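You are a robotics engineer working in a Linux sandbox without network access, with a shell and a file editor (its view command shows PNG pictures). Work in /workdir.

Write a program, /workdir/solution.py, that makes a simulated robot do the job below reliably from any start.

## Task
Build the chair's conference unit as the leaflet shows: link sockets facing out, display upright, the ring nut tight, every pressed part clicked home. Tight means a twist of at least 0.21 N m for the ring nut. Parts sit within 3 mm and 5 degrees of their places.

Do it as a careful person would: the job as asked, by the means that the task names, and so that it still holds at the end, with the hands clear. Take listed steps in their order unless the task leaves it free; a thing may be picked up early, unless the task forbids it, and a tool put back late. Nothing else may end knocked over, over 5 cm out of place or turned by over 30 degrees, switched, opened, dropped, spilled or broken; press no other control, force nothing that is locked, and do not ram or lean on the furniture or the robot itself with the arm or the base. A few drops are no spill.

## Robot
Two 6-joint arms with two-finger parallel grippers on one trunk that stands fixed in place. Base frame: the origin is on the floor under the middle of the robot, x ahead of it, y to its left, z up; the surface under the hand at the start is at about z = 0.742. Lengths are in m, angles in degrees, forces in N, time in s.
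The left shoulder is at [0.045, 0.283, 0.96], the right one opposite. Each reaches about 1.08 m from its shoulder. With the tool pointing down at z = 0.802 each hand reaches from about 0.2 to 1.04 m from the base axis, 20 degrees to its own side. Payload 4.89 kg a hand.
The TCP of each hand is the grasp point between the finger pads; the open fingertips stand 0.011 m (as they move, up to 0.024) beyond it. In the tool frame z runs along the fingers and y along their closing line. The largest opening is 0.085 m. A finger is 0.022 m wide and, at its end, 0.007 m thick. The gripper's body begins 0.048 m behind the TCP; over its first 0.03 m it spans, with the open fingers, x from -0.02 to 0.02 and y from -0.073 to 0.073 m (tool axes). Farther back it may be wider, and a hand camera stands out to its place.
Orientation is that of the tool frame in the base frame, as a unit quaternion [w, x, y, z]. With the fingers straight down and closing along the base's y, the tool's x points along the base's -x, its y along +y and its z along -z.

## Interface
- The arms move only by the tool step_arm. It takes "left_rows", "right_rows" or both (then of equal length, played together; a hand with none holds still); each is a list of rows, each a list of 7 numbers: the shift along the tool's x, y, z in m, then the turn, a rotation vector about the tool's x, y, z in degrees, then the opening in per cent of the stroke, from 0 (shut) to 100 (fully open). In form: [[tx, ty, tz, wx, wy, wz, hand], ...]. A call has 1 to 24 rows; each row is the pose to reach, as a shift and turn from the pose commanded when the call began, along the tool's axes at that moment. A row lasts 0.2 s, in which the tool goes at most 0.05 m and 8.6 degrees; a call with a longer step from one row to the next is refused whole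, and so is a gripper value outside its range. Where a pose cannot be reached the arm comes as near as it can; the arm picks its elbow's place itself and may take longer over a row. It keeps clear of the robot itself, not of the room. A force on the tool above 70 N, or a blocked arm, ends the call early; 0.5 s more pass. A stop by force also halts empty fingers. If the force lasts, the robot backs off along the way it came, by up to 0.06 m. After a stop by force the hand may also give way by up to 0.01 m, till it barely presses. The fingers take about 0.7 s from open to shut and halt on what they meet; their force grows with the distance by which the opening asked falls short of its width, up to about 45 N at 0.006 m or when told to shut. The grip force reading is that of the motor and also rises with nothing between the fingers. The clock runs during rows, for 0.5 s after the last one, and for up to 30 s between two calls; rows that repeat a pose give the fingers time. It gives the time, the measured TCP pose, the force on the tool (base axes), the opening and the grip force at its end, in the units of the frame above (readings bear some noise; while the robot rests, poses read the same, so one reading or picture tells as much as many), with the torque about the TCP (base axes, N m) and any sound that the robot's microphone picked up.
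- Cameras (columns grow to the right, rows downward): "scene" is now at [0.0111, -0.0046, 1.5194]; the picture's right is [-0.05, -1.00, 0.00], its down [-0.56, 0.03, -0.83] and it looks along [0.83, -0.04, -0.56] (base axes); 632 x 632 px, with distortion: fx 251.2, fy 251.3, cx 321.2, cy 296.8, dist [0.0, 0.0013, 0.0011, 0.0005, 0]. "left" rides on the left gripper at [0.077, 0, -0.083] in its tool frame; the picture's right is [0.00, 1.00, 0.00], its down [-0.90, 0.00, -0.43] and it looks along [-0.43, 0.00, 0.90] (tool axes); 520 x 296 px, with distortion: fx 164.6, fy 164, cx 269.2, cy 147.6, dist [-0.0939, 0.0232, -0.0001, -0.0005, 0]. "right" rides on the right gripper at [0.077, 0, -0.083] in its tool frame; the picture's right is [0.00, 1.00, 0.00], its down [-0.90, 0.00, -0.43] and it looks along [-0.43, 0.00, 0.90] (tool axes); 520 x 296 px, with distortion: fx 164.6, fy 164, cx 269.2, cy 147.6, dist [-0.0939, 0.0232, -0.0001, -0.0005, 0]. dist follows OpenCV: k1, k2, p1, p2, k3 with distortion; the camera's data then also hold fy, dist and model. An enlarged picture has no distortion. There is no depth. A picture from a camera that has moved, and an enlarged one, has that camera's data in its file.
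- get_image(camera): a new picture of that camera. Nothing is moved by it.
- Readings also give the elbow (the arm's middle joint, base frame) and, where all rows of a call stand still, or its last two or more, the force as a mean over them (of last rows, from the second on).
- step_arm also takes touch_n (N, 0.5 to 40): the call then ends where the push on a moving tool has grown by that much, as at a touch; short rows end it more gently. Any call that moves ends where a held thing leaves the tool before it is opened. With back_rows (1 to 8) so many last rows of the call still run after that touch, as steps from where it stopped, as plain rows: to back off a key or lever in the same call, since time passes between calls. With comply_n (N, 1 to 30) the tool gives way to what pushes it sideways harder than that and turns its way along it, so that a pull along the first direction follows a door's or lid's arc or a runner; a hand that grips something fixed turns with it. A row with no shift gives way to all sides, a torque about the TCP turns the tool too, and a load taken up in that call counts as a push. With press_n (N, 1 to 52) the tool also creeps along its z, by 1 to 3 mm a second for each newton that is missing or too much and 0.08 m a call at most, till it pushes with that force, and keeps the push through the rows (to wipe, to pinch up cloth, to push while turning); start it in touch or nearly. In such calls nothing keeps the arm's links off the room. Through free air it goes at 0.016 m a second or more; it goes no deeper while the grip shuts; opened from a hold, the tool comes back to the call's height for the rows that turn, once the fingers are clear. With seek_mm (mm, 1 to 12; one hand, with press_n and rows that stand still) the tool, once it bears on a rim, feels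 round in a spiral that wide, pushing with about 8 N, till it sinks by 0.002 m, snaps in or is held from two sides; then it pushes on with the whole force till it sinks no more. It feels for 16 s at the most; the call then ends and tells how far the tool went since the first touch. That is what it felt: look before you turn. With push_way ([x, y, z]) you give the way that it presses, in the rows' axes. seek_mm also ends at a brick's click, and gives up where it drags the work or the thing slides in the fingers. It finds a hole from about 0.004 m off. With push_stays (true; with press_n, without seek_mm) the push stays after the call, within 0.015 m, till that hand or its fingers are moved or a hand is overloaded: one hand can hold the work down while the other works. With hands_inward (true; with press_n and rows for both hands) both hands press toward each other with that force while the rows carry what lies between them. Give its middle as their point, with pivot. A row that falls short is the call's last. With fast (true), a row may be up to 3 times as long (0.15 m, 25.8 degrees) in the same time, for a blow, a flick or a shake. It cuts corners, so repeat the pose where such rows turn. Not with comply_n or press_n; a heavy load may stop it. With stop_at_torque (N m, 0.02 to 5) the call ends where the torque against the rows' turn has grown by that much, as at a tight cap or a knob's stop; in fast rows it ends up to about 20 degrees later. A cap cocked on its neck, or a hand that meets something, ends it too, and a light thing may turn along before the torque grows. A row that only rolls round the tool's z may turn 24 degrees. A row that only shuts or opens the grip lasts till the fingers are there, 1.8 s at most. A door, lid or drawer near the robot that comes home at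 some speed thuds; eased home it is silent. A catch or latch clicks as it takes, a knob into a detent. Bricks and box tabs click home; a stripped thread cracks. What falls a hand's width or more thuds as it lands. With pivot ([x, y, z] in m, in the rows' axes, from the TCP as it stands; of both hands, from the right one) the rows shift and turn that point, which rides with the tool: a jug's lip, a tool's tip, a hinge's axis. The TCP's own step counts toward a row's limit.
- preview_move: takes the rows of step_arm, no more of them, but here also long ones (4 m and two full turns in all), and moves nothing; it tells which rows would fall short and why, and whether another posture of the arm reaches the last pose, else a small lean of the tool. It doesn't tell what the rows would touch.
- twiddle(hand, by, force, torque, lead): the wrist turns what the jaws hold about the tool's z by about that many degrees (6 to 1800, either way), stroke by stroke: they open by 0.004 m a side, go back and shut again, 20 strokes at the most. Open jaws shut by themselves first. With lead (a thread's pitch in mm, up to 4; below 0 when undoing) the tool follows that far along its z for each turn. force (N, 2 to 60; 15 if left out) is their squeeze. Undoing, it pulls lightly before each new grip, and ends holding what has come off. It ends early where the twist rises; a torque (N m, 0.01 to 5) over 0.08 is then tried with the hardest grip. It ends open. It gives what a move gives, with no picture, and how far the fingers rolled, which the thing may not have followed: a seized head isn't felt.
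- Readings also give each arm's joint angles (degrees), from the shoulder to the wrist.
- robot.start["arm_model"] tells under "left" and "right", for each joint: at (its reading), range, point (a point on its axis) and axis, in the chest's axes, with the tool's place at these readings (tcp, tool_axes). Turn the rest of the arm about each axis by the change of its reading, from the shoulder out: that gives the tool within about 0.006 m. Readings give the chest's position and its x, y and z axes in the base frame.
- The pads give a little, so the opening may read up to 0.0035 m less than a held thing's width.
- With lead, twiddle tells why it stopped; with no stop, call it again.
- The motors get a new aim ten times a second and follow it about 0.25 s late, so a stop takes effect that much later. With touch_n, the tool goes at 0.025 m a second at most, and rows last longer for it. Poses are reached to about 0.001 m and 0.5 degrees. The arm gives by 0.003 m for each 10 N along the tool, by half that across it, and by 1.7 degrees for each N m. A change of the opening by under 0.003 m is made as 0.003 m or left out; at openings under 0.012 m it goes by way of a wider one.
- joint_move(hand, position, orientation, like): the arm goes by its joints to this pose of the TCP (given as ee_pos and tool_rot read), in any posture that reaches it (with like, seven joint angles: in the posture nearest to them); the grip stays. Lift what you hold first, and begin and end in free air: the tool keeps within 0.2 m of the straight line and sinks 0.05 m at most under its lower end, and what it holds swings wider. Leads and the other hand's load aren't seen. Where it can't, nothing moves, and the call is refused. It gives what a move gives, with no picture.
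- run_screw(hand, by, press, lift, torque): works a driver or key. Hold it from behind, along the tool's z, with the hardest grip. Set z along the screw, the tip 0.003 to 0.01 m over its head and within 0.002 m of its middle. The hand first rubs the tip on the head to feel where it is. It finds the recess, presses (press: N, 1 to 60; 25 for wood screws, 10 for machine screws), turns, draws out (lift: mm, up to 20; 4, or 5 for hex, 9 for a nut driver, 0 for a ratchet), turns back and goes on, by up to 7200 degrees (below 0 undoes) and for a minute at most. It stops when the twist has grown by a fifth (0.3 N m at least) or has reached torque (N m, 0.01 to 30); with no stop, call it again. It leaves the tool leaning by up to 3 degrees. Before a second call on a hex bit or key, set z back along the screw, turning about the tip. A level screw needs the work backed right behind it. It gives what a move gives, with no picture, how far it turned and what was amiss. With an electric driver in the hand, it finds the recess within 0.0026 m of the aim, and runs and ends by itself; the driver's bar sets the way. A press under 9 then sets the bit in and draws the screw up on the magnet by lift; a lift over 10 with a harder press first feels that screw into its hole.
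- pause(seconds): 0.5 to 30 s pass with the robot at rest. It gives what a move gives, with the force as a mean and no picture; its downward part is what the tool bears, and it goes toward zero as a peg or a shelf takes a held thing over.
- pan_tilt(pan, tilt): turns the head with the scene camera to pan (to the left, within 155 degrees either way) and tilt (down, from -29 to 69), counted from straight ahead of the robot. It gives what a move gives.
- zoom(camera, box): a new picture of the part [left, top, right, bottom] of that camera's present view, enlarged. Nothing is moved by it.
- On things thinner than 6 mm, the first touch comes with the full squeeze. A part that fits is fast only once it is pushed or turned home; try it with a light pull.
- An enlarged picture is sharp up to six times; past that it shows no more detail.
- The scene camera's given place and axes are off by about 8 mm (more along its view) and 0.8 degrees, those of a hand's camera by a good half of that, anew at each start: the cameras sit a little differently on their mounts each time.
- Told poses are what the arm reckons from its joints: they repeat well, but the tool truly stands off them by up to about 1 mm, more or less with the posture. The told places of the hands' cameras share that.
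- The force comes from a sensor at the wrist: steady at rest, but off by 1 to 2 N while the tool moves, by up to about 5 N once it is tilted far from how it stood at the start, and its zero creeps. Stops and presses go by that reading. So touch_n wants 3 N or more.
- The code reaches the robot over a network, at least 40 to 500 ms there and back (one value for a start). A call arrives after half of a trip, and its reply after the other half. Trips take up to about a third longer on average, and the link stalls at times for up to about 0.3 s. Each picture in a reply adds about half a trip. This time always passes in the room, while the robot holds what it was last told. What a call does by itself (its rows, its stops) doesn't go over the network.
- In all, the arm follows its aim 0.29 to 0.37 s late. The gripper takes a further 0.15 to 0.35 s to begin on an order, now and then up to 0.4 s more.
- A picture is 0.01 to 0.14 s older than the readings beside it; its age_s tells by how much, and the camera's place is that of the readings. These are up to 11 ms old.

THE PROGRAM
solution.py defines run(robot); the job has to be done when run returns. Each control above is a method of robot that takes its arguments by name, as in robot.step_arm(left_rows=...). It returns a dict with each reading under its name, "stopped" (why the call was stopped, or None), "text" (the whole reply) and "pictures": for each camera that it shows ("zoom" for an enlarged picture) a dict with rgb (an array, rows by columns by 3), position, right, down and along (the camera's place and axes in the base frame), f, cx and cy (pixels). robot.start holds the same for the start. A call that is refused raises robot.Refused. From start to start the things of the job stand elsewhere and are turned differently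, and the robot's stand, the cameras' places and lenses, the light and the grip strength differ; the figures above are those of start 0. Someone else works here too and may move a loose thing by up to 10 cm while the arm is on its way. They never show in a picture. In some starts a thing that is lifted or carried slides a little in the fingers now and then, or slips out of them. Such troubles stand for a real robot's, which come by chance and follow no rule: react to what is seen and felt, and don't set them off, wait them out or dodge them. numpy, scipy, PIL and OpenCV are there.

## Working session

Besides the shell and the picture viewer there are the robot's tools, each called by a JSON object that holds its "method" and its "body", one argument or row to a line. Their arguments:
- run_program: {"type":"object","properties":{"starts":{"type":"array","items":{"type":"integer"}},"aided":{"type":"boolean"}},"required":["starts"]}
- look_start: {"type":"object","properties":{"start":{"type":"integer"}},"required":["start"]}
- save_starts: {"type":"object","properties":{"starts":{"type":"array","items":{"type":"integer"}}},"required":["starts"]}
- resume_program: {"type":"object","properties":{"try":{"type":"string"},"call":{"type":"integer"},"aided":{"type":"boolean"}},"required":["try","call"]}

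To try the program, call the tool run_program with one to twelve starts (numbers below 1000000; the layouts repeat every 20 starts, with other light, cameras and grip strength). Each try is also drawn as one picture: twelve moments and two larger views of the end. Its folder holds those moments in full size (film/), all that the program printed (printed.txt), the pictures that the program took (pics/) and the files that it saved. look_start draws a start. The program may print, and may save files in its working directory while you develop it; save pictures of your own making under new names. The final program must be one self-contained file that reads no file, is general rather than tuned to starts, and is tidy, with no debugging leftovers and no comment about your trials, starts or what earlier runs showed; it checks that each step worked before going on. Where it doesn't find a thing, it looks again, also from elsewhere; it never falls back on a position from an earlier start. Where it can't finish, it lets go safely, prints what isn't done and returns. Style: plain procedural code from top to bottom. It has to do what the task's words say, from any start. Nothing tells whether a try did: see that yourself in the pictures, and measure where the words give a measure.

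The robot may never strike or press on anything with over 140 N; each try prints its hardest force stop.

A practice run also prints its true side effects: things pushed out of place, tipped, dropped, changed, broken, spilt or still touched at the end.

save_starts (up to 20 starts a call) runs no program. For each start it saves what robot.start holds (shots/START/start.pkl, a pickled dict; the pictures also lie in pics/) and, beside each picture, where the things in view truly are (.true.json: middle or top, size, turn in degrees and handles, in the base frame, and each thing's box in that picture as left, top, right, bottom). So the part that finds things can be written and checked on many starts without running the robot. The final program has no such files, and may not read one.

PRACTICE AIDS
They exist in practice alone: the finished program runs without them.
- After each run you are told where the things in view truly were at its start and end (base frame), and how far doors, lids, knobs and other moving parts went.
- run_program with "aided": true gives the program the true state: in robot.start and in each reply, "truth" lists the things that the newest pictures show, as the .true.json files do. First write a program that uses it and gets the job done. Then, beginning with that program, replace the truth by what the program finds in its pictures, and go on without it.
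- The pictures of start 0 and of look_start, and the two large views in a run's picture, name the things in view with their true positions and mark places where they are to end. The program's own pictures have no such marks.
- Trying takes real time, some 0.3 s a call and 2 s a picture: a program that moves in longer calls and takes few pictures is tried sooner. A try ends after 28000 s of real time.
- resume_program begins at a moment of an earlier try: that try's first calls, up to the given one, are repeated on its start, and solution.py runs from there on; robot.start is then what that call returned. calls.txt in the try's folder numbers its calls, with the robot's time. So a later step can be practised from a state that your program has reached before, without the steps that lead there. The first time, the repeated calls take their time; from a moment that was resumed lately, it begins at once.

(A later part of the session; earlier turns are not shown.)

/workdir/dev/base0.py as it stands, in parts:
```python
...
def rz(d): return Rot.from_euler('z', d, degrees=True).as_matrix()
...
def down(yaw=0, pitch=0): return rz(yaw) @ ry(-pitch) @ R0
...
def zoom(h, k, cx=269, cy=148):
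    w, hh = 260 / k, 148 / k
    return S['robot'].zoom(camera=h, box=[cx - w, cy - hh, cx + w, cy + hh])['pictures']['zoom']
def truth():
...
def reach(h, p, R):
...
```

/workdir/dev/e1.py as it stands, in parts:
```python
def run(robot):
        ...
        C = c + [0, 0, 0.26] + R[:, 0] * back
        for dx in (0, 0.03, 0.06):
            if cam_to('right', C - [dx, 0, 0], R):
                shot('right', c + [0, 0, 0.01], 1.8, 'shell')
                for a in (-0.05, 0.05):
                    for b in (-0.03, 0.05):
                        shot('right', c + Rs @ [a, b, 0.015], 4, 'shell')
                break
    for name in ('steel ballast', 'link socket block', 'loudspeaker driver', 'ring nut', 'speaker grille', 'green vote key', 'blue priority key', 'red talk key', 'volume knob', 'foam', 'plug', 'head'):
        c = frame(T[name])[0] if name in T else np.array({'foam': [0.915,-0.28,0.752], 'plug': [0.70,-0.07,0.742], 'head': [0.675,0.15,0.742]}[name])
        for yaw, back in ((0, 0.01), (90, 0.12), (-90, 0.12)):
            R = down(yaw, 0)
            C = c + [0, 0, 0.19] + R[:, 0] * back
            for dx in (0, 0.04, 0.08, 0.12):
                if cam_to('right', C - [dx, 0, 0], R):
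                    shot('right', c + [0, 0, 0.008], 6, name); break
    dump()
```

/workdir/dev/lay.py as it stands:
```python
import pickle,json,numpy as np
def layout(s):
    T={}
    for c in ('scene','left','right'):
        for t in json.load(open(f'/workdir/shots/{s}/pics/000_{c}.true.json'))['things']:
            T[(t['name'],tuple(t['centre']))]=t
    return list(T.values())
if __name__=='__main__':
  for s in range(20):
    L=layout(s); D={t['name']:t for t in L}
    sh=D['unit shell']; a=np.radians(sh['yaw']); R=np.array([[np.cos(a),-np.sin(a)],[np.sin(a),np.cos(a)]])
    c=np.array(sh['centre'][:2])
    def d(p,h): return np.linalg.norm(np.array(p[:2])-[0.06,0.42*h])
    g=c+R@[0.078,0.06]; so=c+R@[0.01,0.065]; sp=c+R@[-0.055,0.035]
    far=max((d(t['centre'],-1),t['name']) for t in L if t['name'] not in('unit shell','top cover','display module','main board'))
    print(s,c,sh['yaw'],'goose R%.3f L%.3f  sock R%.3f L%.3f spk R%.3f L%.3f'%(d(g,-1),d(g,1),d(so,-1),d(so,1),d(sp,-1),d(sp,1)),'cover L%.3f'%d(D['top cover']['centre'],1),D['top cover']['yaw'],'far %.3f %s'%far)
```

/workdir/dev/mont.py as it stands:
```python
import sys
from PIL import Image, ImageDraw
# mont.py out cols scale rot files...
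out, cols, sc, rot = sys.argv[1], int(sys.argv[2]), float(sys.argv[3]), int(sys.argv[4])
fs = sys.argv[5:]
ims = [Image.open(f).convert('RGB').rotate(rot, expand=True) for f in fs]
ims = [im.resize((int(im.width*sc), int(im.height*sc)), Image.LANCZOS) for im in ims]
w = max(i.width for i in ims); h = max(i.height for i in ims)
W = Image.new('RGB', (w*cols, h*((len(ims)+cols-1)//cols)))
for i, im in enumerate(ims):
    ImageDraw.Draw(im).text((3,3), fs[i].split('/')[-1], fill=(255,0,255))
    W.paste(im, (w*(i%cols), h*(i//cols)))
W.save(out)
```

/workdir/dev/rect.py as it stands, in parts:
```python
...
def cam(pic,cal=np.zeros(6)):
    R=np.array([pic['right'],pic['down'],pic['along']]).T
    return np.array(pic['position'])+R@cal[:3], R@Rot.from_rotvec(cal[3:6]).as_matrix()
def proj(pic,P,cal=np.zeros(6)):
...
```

View /workdir/pics/r.png

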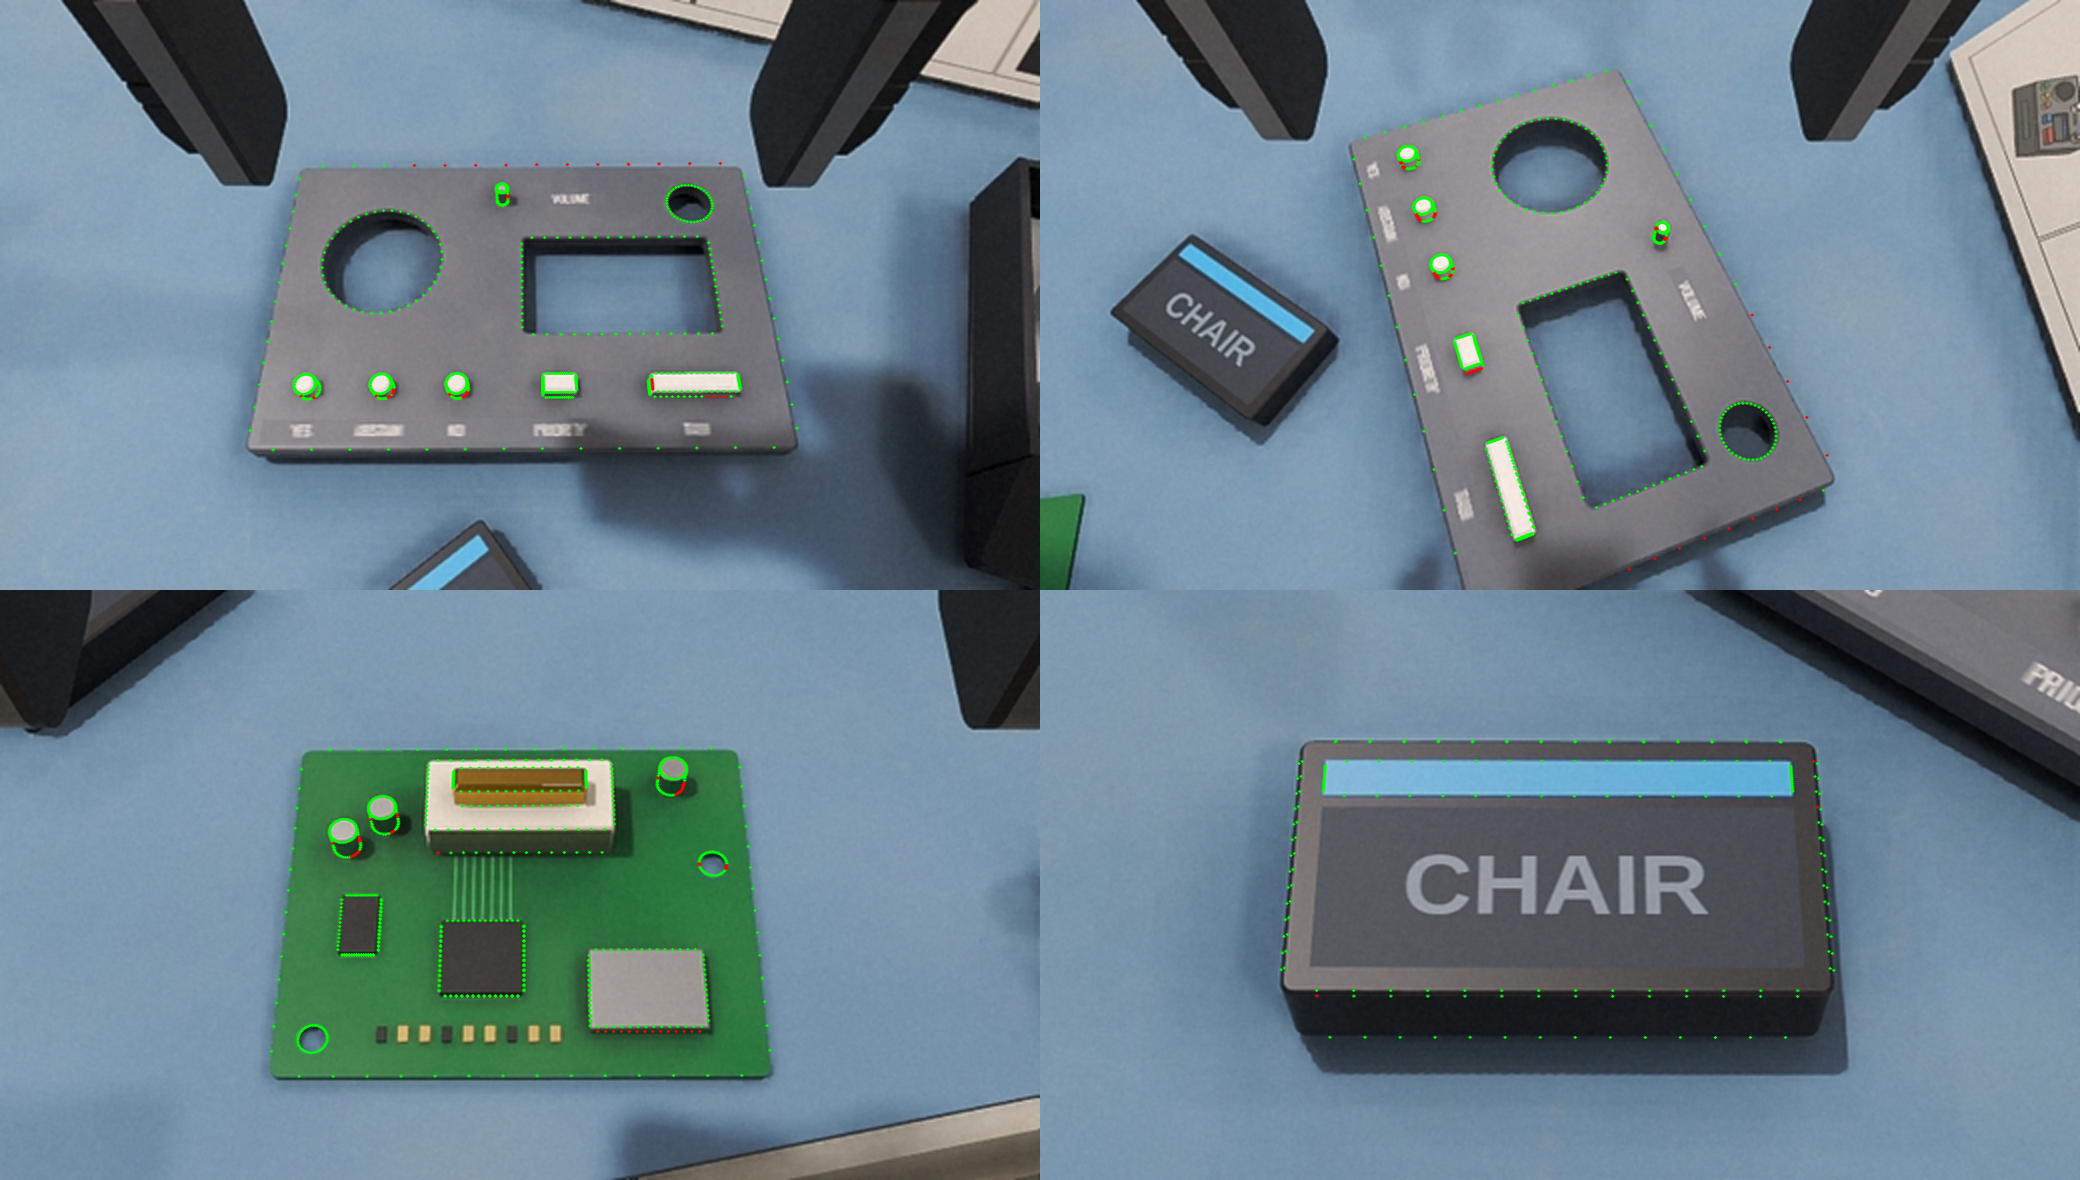

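```bash
cd /workdir; cat > dev/reachall.py <<'EOF'
import sys; sys.path.insert(0,'dev')
from base0 import *
from lay import layout
PL={'loudspeaker driver':(-58,16,30,1),'steel ballast':(-52,-38,18,0),'link socket block':(13,49,18,0),'main board':(40,4,20,0),'display module':(40,4,28,0),'top cover':(-15,10,30,0),'speaker grille':(-58,16,38,1),'ring nut':(74,44,45,1),
'green vote key':(-80,-41,40,1),'yellow vote key':(-52,-41,40,1),'orange vote key':(-24,-41,40,1),'blue priority key':(14,-41,40,0),'red talk key':(64,-41,40,0),'volume knob':(-8,46,40,1)}
LIM=0.80
def ok(h,p,yaw,th):
    R=down(yaw,th); return max(reach(h,np.array(p)-R[:,2]*0.022+[0,0,dz],R)[0] for dz in(0,0.05))<LIM
for s in range(20):
    L=layout(s); sh=[t for t in L if t['name']=='unit shell'][0]; Rs=rz(sh['yaw']); o=np.array([*sh['centre'][:2],0.742])+Rs@[0,0.0165,0]
    out=[]
    for t in sorted([t for t in L if t['name'] in PL],key=lambda t:list(PL).index(t['name'])):
        x,y,z,rnd=PL[t['name']]; tgt=o+Rs@np.array([x,y,z])*1e-3; src=[*t['centre'][:2],0.748]
        res=''
        for h in('right','left'):
            for th in range(0,36,5):
                if ok(h,tgt,sh['yaw']+90,th) and any(ok(h,src,yw,th) for yw in(range(-60,61,10) if rnd else [t['yaw']+90])):
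                    res+=h[0]+str(th); break
        out.append('%-6s'%(res or 'XXX'))
    print('%2d'%s,' '.join(out))
print(list(PL))
EOF
python3 dev/reachall.py
```

```text
 0 r30    r15    r10    r10    r20l0  l0     l0     r30l20 r0l35  r25l0  r15l5  r5l20  r0     r0l20  r20l10
 1 XXX    r25    r30    r30    l5     l5     l20    l20    r15l15 r35l0  r25l35 r15l10 r10l10 r0l0   r35   
 2 XXX    r30    r30l10 r30    r35l0  l0     l0     l0     r15l0  l0     r30l0  r20l0  r10l25 r0l0   l20   
 3 r30    r15    r20    r20    r30l0  l0     l15    r30l35 r10l20 r20l0  r15l15 r10l20 r0l10  r0     r25   
 4 XXX    r25l20 XXX    XXX    l0     l0     l5     l10    r25l10 r30l0  r25l5  r20l0  r15l35 r10l0  XXX   
 5 r20    r15l20 r30    r15l20 l0     l0     l0     r20l15 r5l5   r15l0  r10l0  r5l0   r0l0   r0l10  r20l30
 6 XXX    r20    r20    r20    r30l0  l0     l0     l20    r5l20  r35l0  r20l20 r10l5  r0l10  r0     r25l35
 7 l25    l0     l20    l0     l0     l0     l0     l0     l0     l0     l0     l0     l0     l0     l0    
 8 r30    r15    r30    r30    l5     l10    l0     r30l15 r25l25 r15l0  r15l0  r10l0  r10    r10l10 r35l35
 9 XXX    r30    r30    r30    l10    l10    l10    l25    r10l20 l30    r30l0  r20l0  r10l0  r0l35  r35l20
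10 r15    r15    r5     r5     l10    l10    l20    r15l35 r0l30  r10l5  r0l30  r0     r0l35  r0l10  r10   
11 r35    r20    r30    r30    l0     l0     l5     r35l20 r20l15 r25l0  r20l15 r15l0  r10l0  r5l25  r35l5 
12 XXX    XXX    XXX    XXX    r30l5  l5     l5     l25    r30l20 l0     r30    r15    l25   
13 r30    r15    r25    r25    l10    l10    l5     r30l30 r15l25 r20l10 r15l0  r10l0  r5l0   r0l25  r30   
14 r20    r10    r15    r15    r0l15  l15    l20    r20    r5l30  r15l30 r10l15 r5l10  r0l5   r0     r20   
15 XXX    r35    l15    l35    r25l0  l0     l0     l15    r30l10 l5     r35l10 r30l0  r20l0  r10l0  l5    
16 XXX    XXX    r20    r15    r35l10 l10    l15    l30    r0l25  l15    XXX    r25l5  r0l5   r0     r30   
17 l25    l0     l30    l5     l0     l0     l0     l0     l0     l0     l0     l0     l0     r30l0  l5    
18 l35    l15    XXX    l20    l0     l0     l0     l0     l5     l0     l0     r35l0  r30l0  r20l15 l10   
19 r25    r10    r25    r25    r15l15 l15    l10    r25l30 r15l35 r15l0  r10l15 r10l25 r5l5   r0l20  r25   
['loudspeaker driver', 'steel ballast', 'link socket block', 'main board', 'display module', 'top cover', 'speaker grille', 'ring nut', 'green vote key', 'yellow vote key', 'orange vote key', 'blue priority key', 'red talk key', 'volume knob']
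```

```bash
mkdir -p /workdir/src; cd /workdir; cat > src/a_head.py <<'EOF'
"""Builds the chair's conference unit in the order of its leaflet.

Lengths are in mm, angles in degrees, poses are 4 x 4 matrices in the base frame.
A part's own frame has its origin under its middle, x to the unit's right, y to its rear, z up.
"""
import cv2
import numpy as np
from scipy.spatial.transform import Rotation

HANDS = ("left", "right")
UP = np.array([0.0, 0.0, 1.0])
state = {}


class Trouble(Exception):
    """A step did not work out."""


# ---------------------------------------------------------------- poses

def shift(x=0.0, y=0.0, z=0.0):
    pose = np.eye(4)
    pose[:3, 3] = x, y, z
    return pose


def turn(x=0.0, y=0.0, z=0.0):
    pose = np.eye(4)
    pose[:3, :3] = Rotation.from_rotvec([x, y, z], degrees=True).as_matrix()
    return pose


def twist(six):
    return shift(*six[:3]) @ turn(*six[3:])


def between(a, b):
    """Shift and turn that lead from pose a to pose b, along a's axes."""
    step = np.linalg.inv(a) @ b
    return np.r_[step[:3, 3], Rotation.from_matrix(step[:3, :3]).as_rotvec(degrees=True)]


def carry(pose, points):
    return np.asarray(points, float) @ pose[:3, :3].T + pose[:3, 3]


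def local(pose, points):
    return (np.asarray(points, float) - pose[:3, 3]) @ pose[:3, :3]


def yaw_of(pose):
    return np.degrees(np.arctan2(pose[1, 0], pose[0, 0]))


def lean_of(pose):
    return np.degrees(np.arccos(np.clip(pose[2, 2], -1, 1)))


def upright(x, y, yaw):
    return shift(x, y, state["table"]) @ turn(z=yaw)


def pointing(heading, pitch):
    """Tool axes with the fingers down, swung by pitch toward the heading; the camera is behind."""
    return turn(z=heading) @ turn(y=180 - pitch)


EOF
cat > src/b_shapes.py <<'EOF'
# ---------------------------------------------------------------- the parts

def box(x, y, wide, deep, corner=0.0):
    return x, y, wide, deep, corner


def disc(x, y, across):
    return x, y, across, across, across / 2


def slab(low, high, shape, holes=(), bevel=0.0, foot=True):
    """An upright prism; foot tells whether its lower edge shows in pictures."""
    return {"low": low, "high": high, "shape": shape, "holes": holes, "bevel": bevel, "foot": foot}


def frame(x, y, wide, deep):
    return slab(5.5, 11.6, box(x, y, wide + 6.2, deep + 6.2), [box(x, y, wide + 1.2, deep + 1.2)])


def round_key():
    return [slab(0, 12, disc(0, 0, 16.7), bevel=1.2)]


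SHAPES = {
    "shell": [slab(1.5, 5.5, box(0, -17, 200, 164), foot=False),
              slab(5.5, 33, box(0, 0, 200, 130), [box(0, 0, 192, 122)]),
              slab(5.5, 13.6, disc(-58, 16, 36), [disc(-58, 16, 29)]),
              frame(-52, -38, 49.6, 26), frame(-6, 49.4, 22, 22), frame(32, 49.4, 22, 22),
              *[slab(5.5, 12.5, disc(x, y, 8.8)) for x, y in ((-2, 15), (58, 15), (82, -49), (-2, -49), (82, -8))],
              slab(5.5, 33.5, disc(74, 44, 22)),
              slab(33.5, 53, disc(74, 44, 17.5), [disc(74, 44, 12.4)], bevel=1.2, foot=False)],
    "driver": [slab(0, 20, disc(0, 0, 27)), slab(20.5, 30, disc(0, 0, 45), bevel=1.2)],
    "ballast": [slab(0, 22, box(0, 0, 48, 26), bevel=1.0)],
    "socket": [slab(0, 21, box(0, 0, 22, 22), bevel=0.5), slab(7, 20, box(0, 13.5, 18, 5))],
    "board": [slab(0, 2, box(0, 0, 100, 80, 2), [disc(-42, -32, 6), disc(42, 9, 6)], foot=False),
              slab(2, 11.1, box(0, 21, 40, 18)), slab(11.1, 17.3, box(0, 21, 28, 6), bevel=0.7),
              slab(2, 3, box(-8, -14, 17.4, 17.4), foot=False), slab(2, 3, box(-34, -6, 8.4, 14.3), foot=False),
              slab(2, 4.5, box(26, -22, 23.6, 17.4)),
              *[slab(2, 8, disc(x, y, 6)) for x, y in ((-30, 20), (-38, 14), (34, 30))]],
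    "display": [slab(0, 14, box(0, 0, 76, 42, 2), bevel=0.6), slab(14, 14.02, box(0, 14, 68, 6), foot=False)],
    "cover": [slab(8, 12, box(0, 0, 200, 130, 2), [disc(-58, 16, 50.2), box(40, 4, 79.2, 45.2, 1), disc(74, 44, 20)],
                   foot=False),
              *[slab(12, 17.6, disc(x, -41, 7.8)) for x in (-80, -52, -24)],
              slab(12, 17.6, box(14, -41, 12.2, 7.2)), slab(12, 17.6, box(64, -41, 32, 7.2)),
              slab(12, 20.5, disc(-8, 46, 4.8))],
    "grille": [slab(0, 7, disc(0, 0, 48), foot=False), slab(7, 14, disc(0, 0, 53.3), bevel=1.6)],
    "nut": [slab(0, 10, disc(0, 0, 29), [disc(0, 0, 18.6)], bevel=0.4)],
    "knob": [slab(0, 15, disc(0, 0, 19.8), bevel=1.1)],
    "red key": [slab(0, 12, box(0, 0, 44, 18, 2), bevel=1.2)],
    "blue key": [slab(0, 12, box(0, 0, 23.8, 18, 2), bevel=1.2)],
    "orange key": round_key(),
    "yellow key": round_key(),
    "green key": round_key(),
    "foam": [slab(0, 30, disc(0, 0, 25))],
}


EOF
cat > src/c_model.py <<'EOF'
# ---------------------------------------------------------------- outlines of solids

def outside(shape, points):
    """Signed distance from a rounded rectangle, seen from above."""
    x, y, wide, deep, corner = shape
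    dx = np.abs(points[..., 0] - x) - wide / 2 + corner
    dy = np.abs(points[..., 1] - y) - deep / 2 + corner
    return np.hypot(np.maximum(dx, 0), np.maximum(dy, 0)) + np.minimum(np.maximum(dx, dy), 0) - corner


def depth_in(solid, points):
    """How deep points lie inside a slab; below zero it is their distance from it."""
    z = points[..., 2]
    bevel = np.clip(z - solid["high"] + solid["bevel"], 0, solid["bevel"])
    wall = -outside(solid["shape"], points) - bevel
    for hole in solid["holes"]:
        wall = np.minimum(wall, outside(hole, points) - bevel)
    return np.minimum(wall, np.minimum(solid["high"] - z, z - solid["low"]))


def rim(shape, inset, z):
    """Points and tangents along a shape's border."""
    x, y, wide, deep, corner = shape
    if wide == deep == 2 * corner:
        angle = np.linspace(0, 2 * np.pi, int(np.clip(1.5 * wide, 20, 60)), endpoint=False)
        normal = np.c_[np.cos(angle), np.sin(angle)]
        xy = [x, y] + normal * (corner - inset)
    else:
        xy, normal = [], []
        for nx, ny in ((1, 0), (0, 1), (-1, 0), (0, -1)):
            half = (deep if nx else wide) / 2 - max(corner, inset) - 0.7
            for along in np.linspace(-half, half, int(np.clip(3 * np.sqrt(half), 4, 30))):
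                xy.append([x + nx * (wide / 2 - inset) - ny * along, y + ny * (deep / 2 - inset) + nx * along])
                normal.append([nx, ny])
        xy, normal = np.array(xy), np.array(normal, float)
    return np.c_[xy, np.full(len(xy), z), -normal[:, 1], normal[:, 0], np.zeros(len(xy))]


def flanks(solid, eye):
    """The two upright lines that bound a slab as it is seen from the eye."""
    x, y, wide, deep, corner = solid["shape"]
    angle = np.radians(np.arange(0.5, 360, 1))
    way = np.c_[np.cos(angle), np.sin(angle)]
    border = [x, y] + np.sign(way) * [wide / 2 - corner, deep / 2 - corner] + corner * way
    sight, middle = border - eye[:2], np.array([x, y]) - eye[:2]
    side = np.arctan2(middle[0] * sight[:, 1] - middle[1] * sight[:, 0], sight @ middle)
    heights = np.arange(solid["low"] + 1.5, solid["high"] - solid["bevel"] - 1, 2.0)
    if outside(solid["shape"], eye) < 10:
        heights = []
    return np.array([[*border[i], z, 0, 0, 1] for i in (side.argmin(), side.argmax()) for z in heights]).reshape(-1, 6)


def edges(solids, eye):
    """Points and tangents on the edges of the solids that the eye can see, all in the solids' frame."""
    found = []
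    for solid in solids:
        found.append(flanks(solid, eye))
        for shape, sign in [(solid["shape"], 1)] + [(hole, -1) for hole in solid["holes"]]:
            found.append(rim(shape, 0, solid["high"] - solid["bevel"]))
            if solid["bevel"]:
                found.append(rim(shape, sign * solid["bevel"], solid["high"]))
            if solid["foot"]:
                found.append(rim(shape, 0, solid["low"]))
    found = np.vstack(found)
    ray = eye - found[:, :3]
    ray /= np.linalg.norm(ray, axis=1, keepdims=True)
    steps = np.r_[0.3:3:0.4, 3:20:1.0, 20:90:2.0]
    path = (found[:, None, :3] + steps[:, None] * ray[:, None]).astype(np.float32)
    seen = np.ones(len(found), bool)
    for solid in solids:
        seen[seen] = ~(depth_in(solid, path[seen]) > 0.04).any(axis=1)
    return found[seen, :3], found[seen, 3:]


def hull_points(solids):
    return np.vstack([rim(s["shape"], 0, z)[:, :3] for s in solids for z in (s["low"], s["high"])])


def moved(solids, x, y, z):
    def slide(shape):
        return (shape[0] + x, shape[1] + y) + shape[2:]
    return [dict(s, low=s["low"] + z, high=s["high"] + z, shape=slide(s["shape"]),
                 holes=[slide(hole) for hole in s["holes"]]) for s in solids]


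EOF
cat > src/d_arm.py <<'EOF'
# ---------------------------------------------------------------- the arms

STROKE = 85.0
CAMERA = np.array([[0, -0.9025, -0.4307, 77], [1, 0, 0, 0], [0, -0.4307, 0.9025, -83], [0, 0, 0, 1]])
ARM_SPAN = 808.0


def call(control, **arguments):
    reply = getattr(state["robot"], control)(**arguments)
    state["last"].update(reply)
    return reply


def tool(hand):
    w, x, y, z = state["last"][hand + "_tool_rot"]
    pose = shift(*(1000 * np.array(state["last"][hand + "_ee_pos"])))
    pose[:3, :3] = Rotation.from_quat([x, y, z, w]).as_matrix()
    return pose


def gap(hand):
    return 1000 * state["last"][hand + "_gripper_width"]


def force(hand):
    return np.array(state["last"][hand + "_ft_force"])


def tip_length(opening):
    """How far the fingertips stand beyond the TCP: they swing forward as they close."""
    return np.sqrt(57.5 ** 2 - (opening / 2 - 5.6) ** 2) - 33.1


def posture(hand, pose):
    """Distance from shoulder to wrist, and the last joint's angle, with the tool at that pose."""
    side = 1 if hand == "left" else -1
    wrist = carry(pose, [0, 0, -242]) - state["shoulder"][hand]
    azimuth = np.arctan2(wrist[1], wrist[0]) + side * np.arcsin(min(1, 134 / np.hypot(wrist[0], wrist[1])))
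    ahead = np.array([np.cos(azimuth), np.sin(azimuth), 0])
    link = np.cross(pose[:3, 2], np.cross(UP, ahead))
    link /= np.linalg.norm(link)
    wrist -= 100 * link
    roll = np.arctan2(np.cross(pose[:3, 0], link) @ pose[:3, 2], -link @ pose[:3, 0])
    return np.hypot(wrist @ ahead, wrist[2]), np.degrees(roll)


def reaches(hand, *poses):
    for pose in poses:
        span, roll = posture(hand, pose)
        if not 300 < span < ARM_SPAN or abs(roll) > 150:
            return False
    return True


def play(hand, steps, **options):
    """Runs rows, given as shifts and turns from the pose that is commanded now."""
    percent = float(np.clip(100 * state["opening"][hand] / STROKE, 0, 100))
    rows = [[*(float(v) / 1000 for v in step[:3]), *(float(v) for v in step[3:]), percent] for step in steps]
    return call("step_arm", **{hand + "_rows": rows}, **options)


def move(hand, *goals, pace=40.0, settle=0, **options):
    """Takes the tool through the goals in straight lines, pace mm a row."""
    path, here = [], tool(hand)
    for goal in goals:
        step = between(here, goal)
        count = int(max(1, np.ceil(np.linalg.norm(step[:3]) / pace), np.ceil(np.linalg.norm(step[3:]) / 7.5)))
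        path += [here @ twist(step * (k + 1) / count) for k in range(count)]
        here = goal
    path += [here] * settle
    while path:
        start = tool(hand)
        reply = play(hand, [between(start, pose) for pose in path[:24]], **options)
        if reply["stopped"]:
            break
        path = path[24:]
    return reply


def grip(hand, opening):
    state["opening"][hand] = opening
    play(hand, [np.zeros(6)] * 2)
    return gap(hand)


def gripper_solids(opening):
    """Fingers, linkage, body and camera as slabs in the tool's frame."""
    tip, inner = tip_length(opening), opening / 2
    solids = [slab(-110, -48, box(0, 0, 76, 76, 30)), slab(-101, -65, box(77, 0, 40, 32))]
    for side in (-1, 1):
        solids += [slab(tip - 38, tip, box(0, side * (inner + 4), 22.5, 8)),
                   slab(tip - 45, tip - 18, box(0, side * (inner + 8), 28, 14)),
                   slab(tip - 100, tip - 38, box(0, side * (inner + 16), 40, 32))]
    return solids


EOF
cat > src/e_eye.py <<'EOF'
# ---------------------------------------------------------------- pictures and fitting

def raw_pixels(hand, points):
    """Where points fall in a hand camera's whole, distorted picture."""
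    lens = state["robot"].start["pictures"][hand]
    seen = local(tool(hand) @ CAMERA @ state["mount"][hand], points)
    flat = seen[:, :2] / np.maximum(seen[:, 2:], 20)
    square = np.minimum((flat ** 2).sum(axis=1, keepdims=True), 4)
    return flat * (1 + lens["dist"][0] * square + lens["dist"][1] * square ** 2) * lens["f"] + [lens["cx"], lens["cy"]]


def snap(hand, points, margin=1.15):
    """An enlarged picture from a hand's camera that just takes in the points."""
    size = np.array(state["robot"].start["pictures"][hand]["rgb"].shape[1::-1], float)
    pixels = np.clip(raw_pixels(hand, points), 0, size)
    half = np.clip((np.ptp(pixels, axis=0) * margin / size).max(), 1 / 6, 1) * size / 2
    middle = np.clip((pixels.min(axis=0) + pixels.max(axis=0)) / 2, half, size - half)
    view = take(hand, np.r_[middle - half, middle + half])
    for solid in gripper_solids(gap(hand)):
        if solid["shape"][0] == 0:
            hide(view, carry(view["tool"], hull_points([solid])))
    return view


def take(camera, window):
    picture = state["robot"].zoom(camera=camera, box=[float(v) for v in window])["pictures"]["zoom"]
    told = shift(*(1000 * np.array(picture["position"])))
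    told[:3, :3] = Rotation.from_matrix(np.c_[picture["right"], picture["down"], picture["along"]]).as_matrix()
    return {"camera": camera, "told": told, "tool": told @ np.linalg.inv(CAMERA), "f": picture["f"],
            "centre": np.array([picture["cx"], picture["cy"]]), "rgb": picture["rgb"],
            "smooth": cv2.GaussianBlur(picture["rgb"].astype(np.float32), (0, 0), 0.7),
            "open": np.ones(picture["rgb"].shape[:2], np.uint8)}


def eye(view):
    return view["told"] @ state["mount"][view["camera"]]


def project(view, points):
    seen = local(eye(view), points)
    return seen[..., :2] / np.maximum(seen[..., 2:], 5) * view["f"] + view["centre"]


def hide(view, points):
    """Marks the part of a picture that the convex hull of the points covers."""
    hull = cv2.convexHull(np.clip(project(view, points), -20000, 20000).astype(np.int32))
    cv2.fillConvexPoly(view["open"], hull, 0)


def pixel_values(image, pixels):
    """The image at the nearest pixels; zero outside it."""
    u, v = np.rint(pixels[..., 0]).astype(int), np.rint(pixels[..., 1]).astype(int)
    inside = (u >= 2) & (v >= 2) & (u < image.shape[1] - 2) & (v < image.shape[0] - 2)
    values = image[np.where(inside, v, 0), np.where(inside, u, 0)]
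    values[~inside] = 0
    return values


def linearise(view, pose, points, tangents):
    """Pixels and normals of edge points, and how the pixels follow the part's and the camera's pose."""
    relative = np.linalg.inv(eye(view)) @ pose
    seen = carry(relative, points)
    depth = np.maximum(seen[:, 2], 5)
    lens = np.zeros((len(seen), 2, 3))
    lens[:, 0, 0] = lens[:, 1, 1] = 1
    lens[:, :, 2] = -seen[:, :2] / depth[:, None]
    lens *= view["f"] / depth[:, None, None]
    in_part = lens @ relative[:3, :3]
    by_part = np.concatenate([in_part, np.radians(np.cross(points[:, None], in_part))], axis=2)
    by_camera = -np.concatenate([lens, np.radians(np.cross(seen[:, None], lens))], axis=2)
    along = np.einsum("nij,nj->ni", in_part, tangents)
    along /= np.linalg.norm(along, axis=1, keepdims=True) + 1e-9
    return seen[:, :2] / depth[:, None] * view["f"] + view["centre"], np.c_[along[:, 1], -along[:, 0]], by_part, by_camera


def visible_edges(solids, pose, view):
    points, tangents = edges(solids, local(pose, eye(view)[:3, 3]))
    keep = pixel_values(view["open"], project(view, carry(pose, points))) > 0
    return points[keep], tangents[keep]


def edge_maps(view, blur):
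    """For eight directions, how plainly an edge runs near each pixel, between 0 and 1."""
    blur = float(np.clip(round(blur), 1, 8))
    if ("edges", blur) not in view:
        dx, dy = (cv2.Sobel(view["smooth"], cv2.CV_32F, *axis, scale=1 / 8) for axis in ((1, 0), (0, 1)))
        strongest = (dx ** 2 + dy ** 2).argmax(axis=2)[..., None]
        dx, dy = (np.take_along_axis(d, strongest, axis=2)[..., 0] for d in (dx, dy))
        power = dx ** 2 + dy ** 2
        maps = []
        for angle in np.arange(8) * np.pi / 8:
            agree = ((dx * np.cos(angle) + dy * np.sin(angle)) ** 2 / (power + 1e-6)) ** 4
            plain = (agree * power / (power + 16)).astype(np.float32) * view["open"]
            maps.append(cv2.GaussianBlur(plain, (0, 0), blur * 0.7))
        view["edges", blur] = np.dstack(maps)
    return view["edges", blur]


def sweep(solids, pose, view, spans, step, yaws=(0,)):
    """Tries a grid of shifts along the part's axes, and the yaws; gives the pose whose edges match best."""
    axes = [np.arange(-(span // step), span // step + 1) * step for span in spans]
    grid = np.stack(np.meshgrid(*axes), axis=-1).reshape(-1, 3)
    best = (0.0, pose)
    for yaw in yaws:
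        turned = pose @ turn(z=yaw)
        points, tangents = visible_edges(solids, turned, view)
        if len(points) < 12:
            continue
        keep = np.linspace(0, len(points) - 1, min(len(points), 250)).astype(int)
        points, tangents = points[keep], tangents[keep]
        _, normals, by_part, _ = linearise(view, turned, points, tangents)
        maps = edge_maps(view, 0.6 * step * np.median(np.linalg.norm(by_part[:, :, :3], axis=(1, 2))) / 1.4)
        bins = np.rint(np.arctan2(normals[:, 1], normals[:, 0]) * 8 / np.pi).astype(int) % 8
        pixels = np.rint(project(view, carry(turned, points + grid[:, None]))).astype(int)
        u, v = np.clip(pixels[..., 0], 0, maps.shape[1] - 1), np.clip(pixels[..., 1], 0, maps.shape[0] - 1)
        scores = (maps[v, u, bins] * (u == pixels[..., 0]) * (v == pixels[..., 1])).mean(axis=1)
        if scores.max() > best[0]:
            best = (scores.max(), turned @ shift(*grid[scores.argmax()]))
    return best[1]


def nearest_edges(view, pixels, normals, reach):
    """Distance along each normal to the likeliest edge within reach, and that edge's contrast."""
    steps = np.arange(-reach - 1, reach + 1.01, 0.5)
    line = pixels[:, None] + steps[:, None] * normals[:, None]
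    side = np.c_[-normals[:, 1], normals[:, 0]][:, None]
    colours = sum(cv2.remap(view["smooth"], (line + k * side).astype(np.float32), None, cv2.INTER_LINEAR,
                            borderMode=cv2.BORDER_REPLICATE) for k in (-1.5, 0, 1.5)) / 3
    slope = np.linalg.norm(colours[:, 2:] - colours[:, :-2], axis=2)
    before, here, after, steps = slope[:, :-2], slope[:, 1:-1], slope[:, 2:], steps[2:-2]
    merit = np.where((here >= after) & (here > before), np.sqrt(here) * np.exp(-(steps / reach) ** 2), 0)
    row, best = np.arange(len(pixels)), merit.argmax(axis=1)
    before, here, after = before[row, best], here[row, best], after[row, best]
    distance = steps[best] + 0.25 * (before - after) / np.minimum(before - 2 * here + after, -1e-6)
    contrast = np.where(merit.max(axis=1) > 0, here, 0)
    return np.where(contrast > 3, distance, reach), np.where(contrast > 3, contrast, 0)


def fit(solids, pose, views, slack, reaches_px=(6, 4, 3, 2, 2)):
    """Refines a pose until the solids' edges lie on those in the pictures.

    slack tells how far each of the six freedoms may be expected to change. Gives the pose and
    the share of the edges that were found.
    """
    start, slack = pose, np.maximum(slack, 1e-4)
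    seen = [(view, *visible_edges(solids, pose, view)) for view in views]
    seen = [entry for entry in seen if len(entry[1]) >= 12]
    if not seen:
        return pose, 0.0
    for reach in reaches_px:
        rows, distances, contrasts = [], [], []
        for view, points, tangents in seen:
            pixels, normals, by_part, _ = linearise(view, pose, points, tangents)
            distance, contrast = nearest_edges(view, pixels, normals, reach)
            rows.append(np.einsum("ni,nij->nj", normals, by_part))
            distances.append(distance)
            contrasts.append(contrast)
        rows, distances, contrasts = np.vstack(rows), np.concatenate(distances), np.concatenate(contrasts)
        change = robust_step(rows, distances, contrasts, reach, between(start, pose), slack)
        pose = pose @ twist(change)
    return pose, float(np.mean((np.abs(distances - rows @ change) < 1.2) & (contrasts > 0)))


def robust_step(rows, distances, contrasts, reach, so_far, slack):
    """The least-squares change that heeds the slack and plays down stray edges."""
    change = np.zeros(rows.shape[1])
    for _ in range(6):
        weights = 0.2 * np.minimum(1, contrasts / 15) ** 2 / (1 + ((distances - rows @ change) / (0.3 * reach)) ** 2)
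        change = np.linalg.solve(rows.T @ (rows * weights[:, None]) + np.diag(slack ** -2.0),
                                 rows.T @ (weights * distances) - so_far / slack ** 2)
    return change


EOF
cat > dev/t7.py <<'EOF'
import pickle,time,sys
src=''.join(open(f'src/{f}.py').read() for f in('a_head','b_shapes','c_model','d_arm','e_eye')); exec(src)
np.set_printoptions(precision=2,suppress=True,linewidth=200)
P=pickle.load(open('runs/005_start0/pics.pkl','rb'))
state.update(table=742,mount={h:np.eye(4) for h in HANDS})
class RB:
    def zoom(s,camera,box): return {'pictures':{'zoom':s.p}}
state['robot']=RB()
def V(i):
    state['robot'].p=P[i]; v=take(P[i]['hand'],[0,0,1,1])
    for solid in gripper_solids(85):
        if solid["shape"][0] == 0: hide(v, carry(v["tool"], hull_points([solid])))
    return v
sh=upright(855,21,-115)
for i in(13,18,23,28,33,38):
    t=time.time(); v=V(i)
    p=sweep(SHAPES['shell'],sh,v,(15,15,12),3,(-2,0,2)); t1=time.time()
    p2,q=fit(SHAPES['shell'],p,[v],[5,5,5,1,1,2],(4,3,2,2))
    print(i,between(sh,p),between(sh,p2),q,t1-t,time.time()-t1)
    cv2.imwrite(f'pics/o{i}.png',(v['rgb']*(0.5+0.5*v['open'][...,None]))[...,::-1]+60*(1-v['open'][...,None]))
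EOF
python3 dev/t7.py; python3 dev/mont.py pics/m.png 3 1 180 pics/o{18,23,33}.png
```

```text
13 [ 6. -6.  6.  0.  0.  0.] [ 4.86 -5.1   4.09 -0.4  -0.2  -0.24] 0.8694581280788177 0.144744873046875 0.02552199363708496
18 [ 6. -3.  0.  0.  0.  0.] [ 4.93 -4.86  4.18 -0.48 -0.36 -0.25] 0.8587047939444912 0.11319780349731445 0.02565145492553711
23 [6. 3. 0. 0. 0. 0.] [ 6.71  2.55  4.27 -0.2  -0.54 -0.39] 0.8873121869782972 0.11416506767272949 0.02535271644592285
28 [3. 6. 6. 0. 0. 0.] [ 1.65  6.34  5.34  0.33  0.04 -0.38] 0.8675252989880404 0.11106324195861816 0.02343463897705078
33 [-6.  0.  3.  0.  0.  0.] [-6.38  0.78  4.68 -0.29  0.49 -0.4 ] 0.9056603773584906 0.1105659008026123 0.025051593780517578
38 [-6.  0.  3.  0.  0.  0.] [-6.33  0.8   4.67 -0.26  0.48 -0.4 ] 0.8996569468267581 0.11070966720581055 0.024864912033081055[ WARN:0@0.463] global loadsave.cpp:1063 imwrite_ Unsupported depth image for selected encoder is fallbacked to CV_8U.
```

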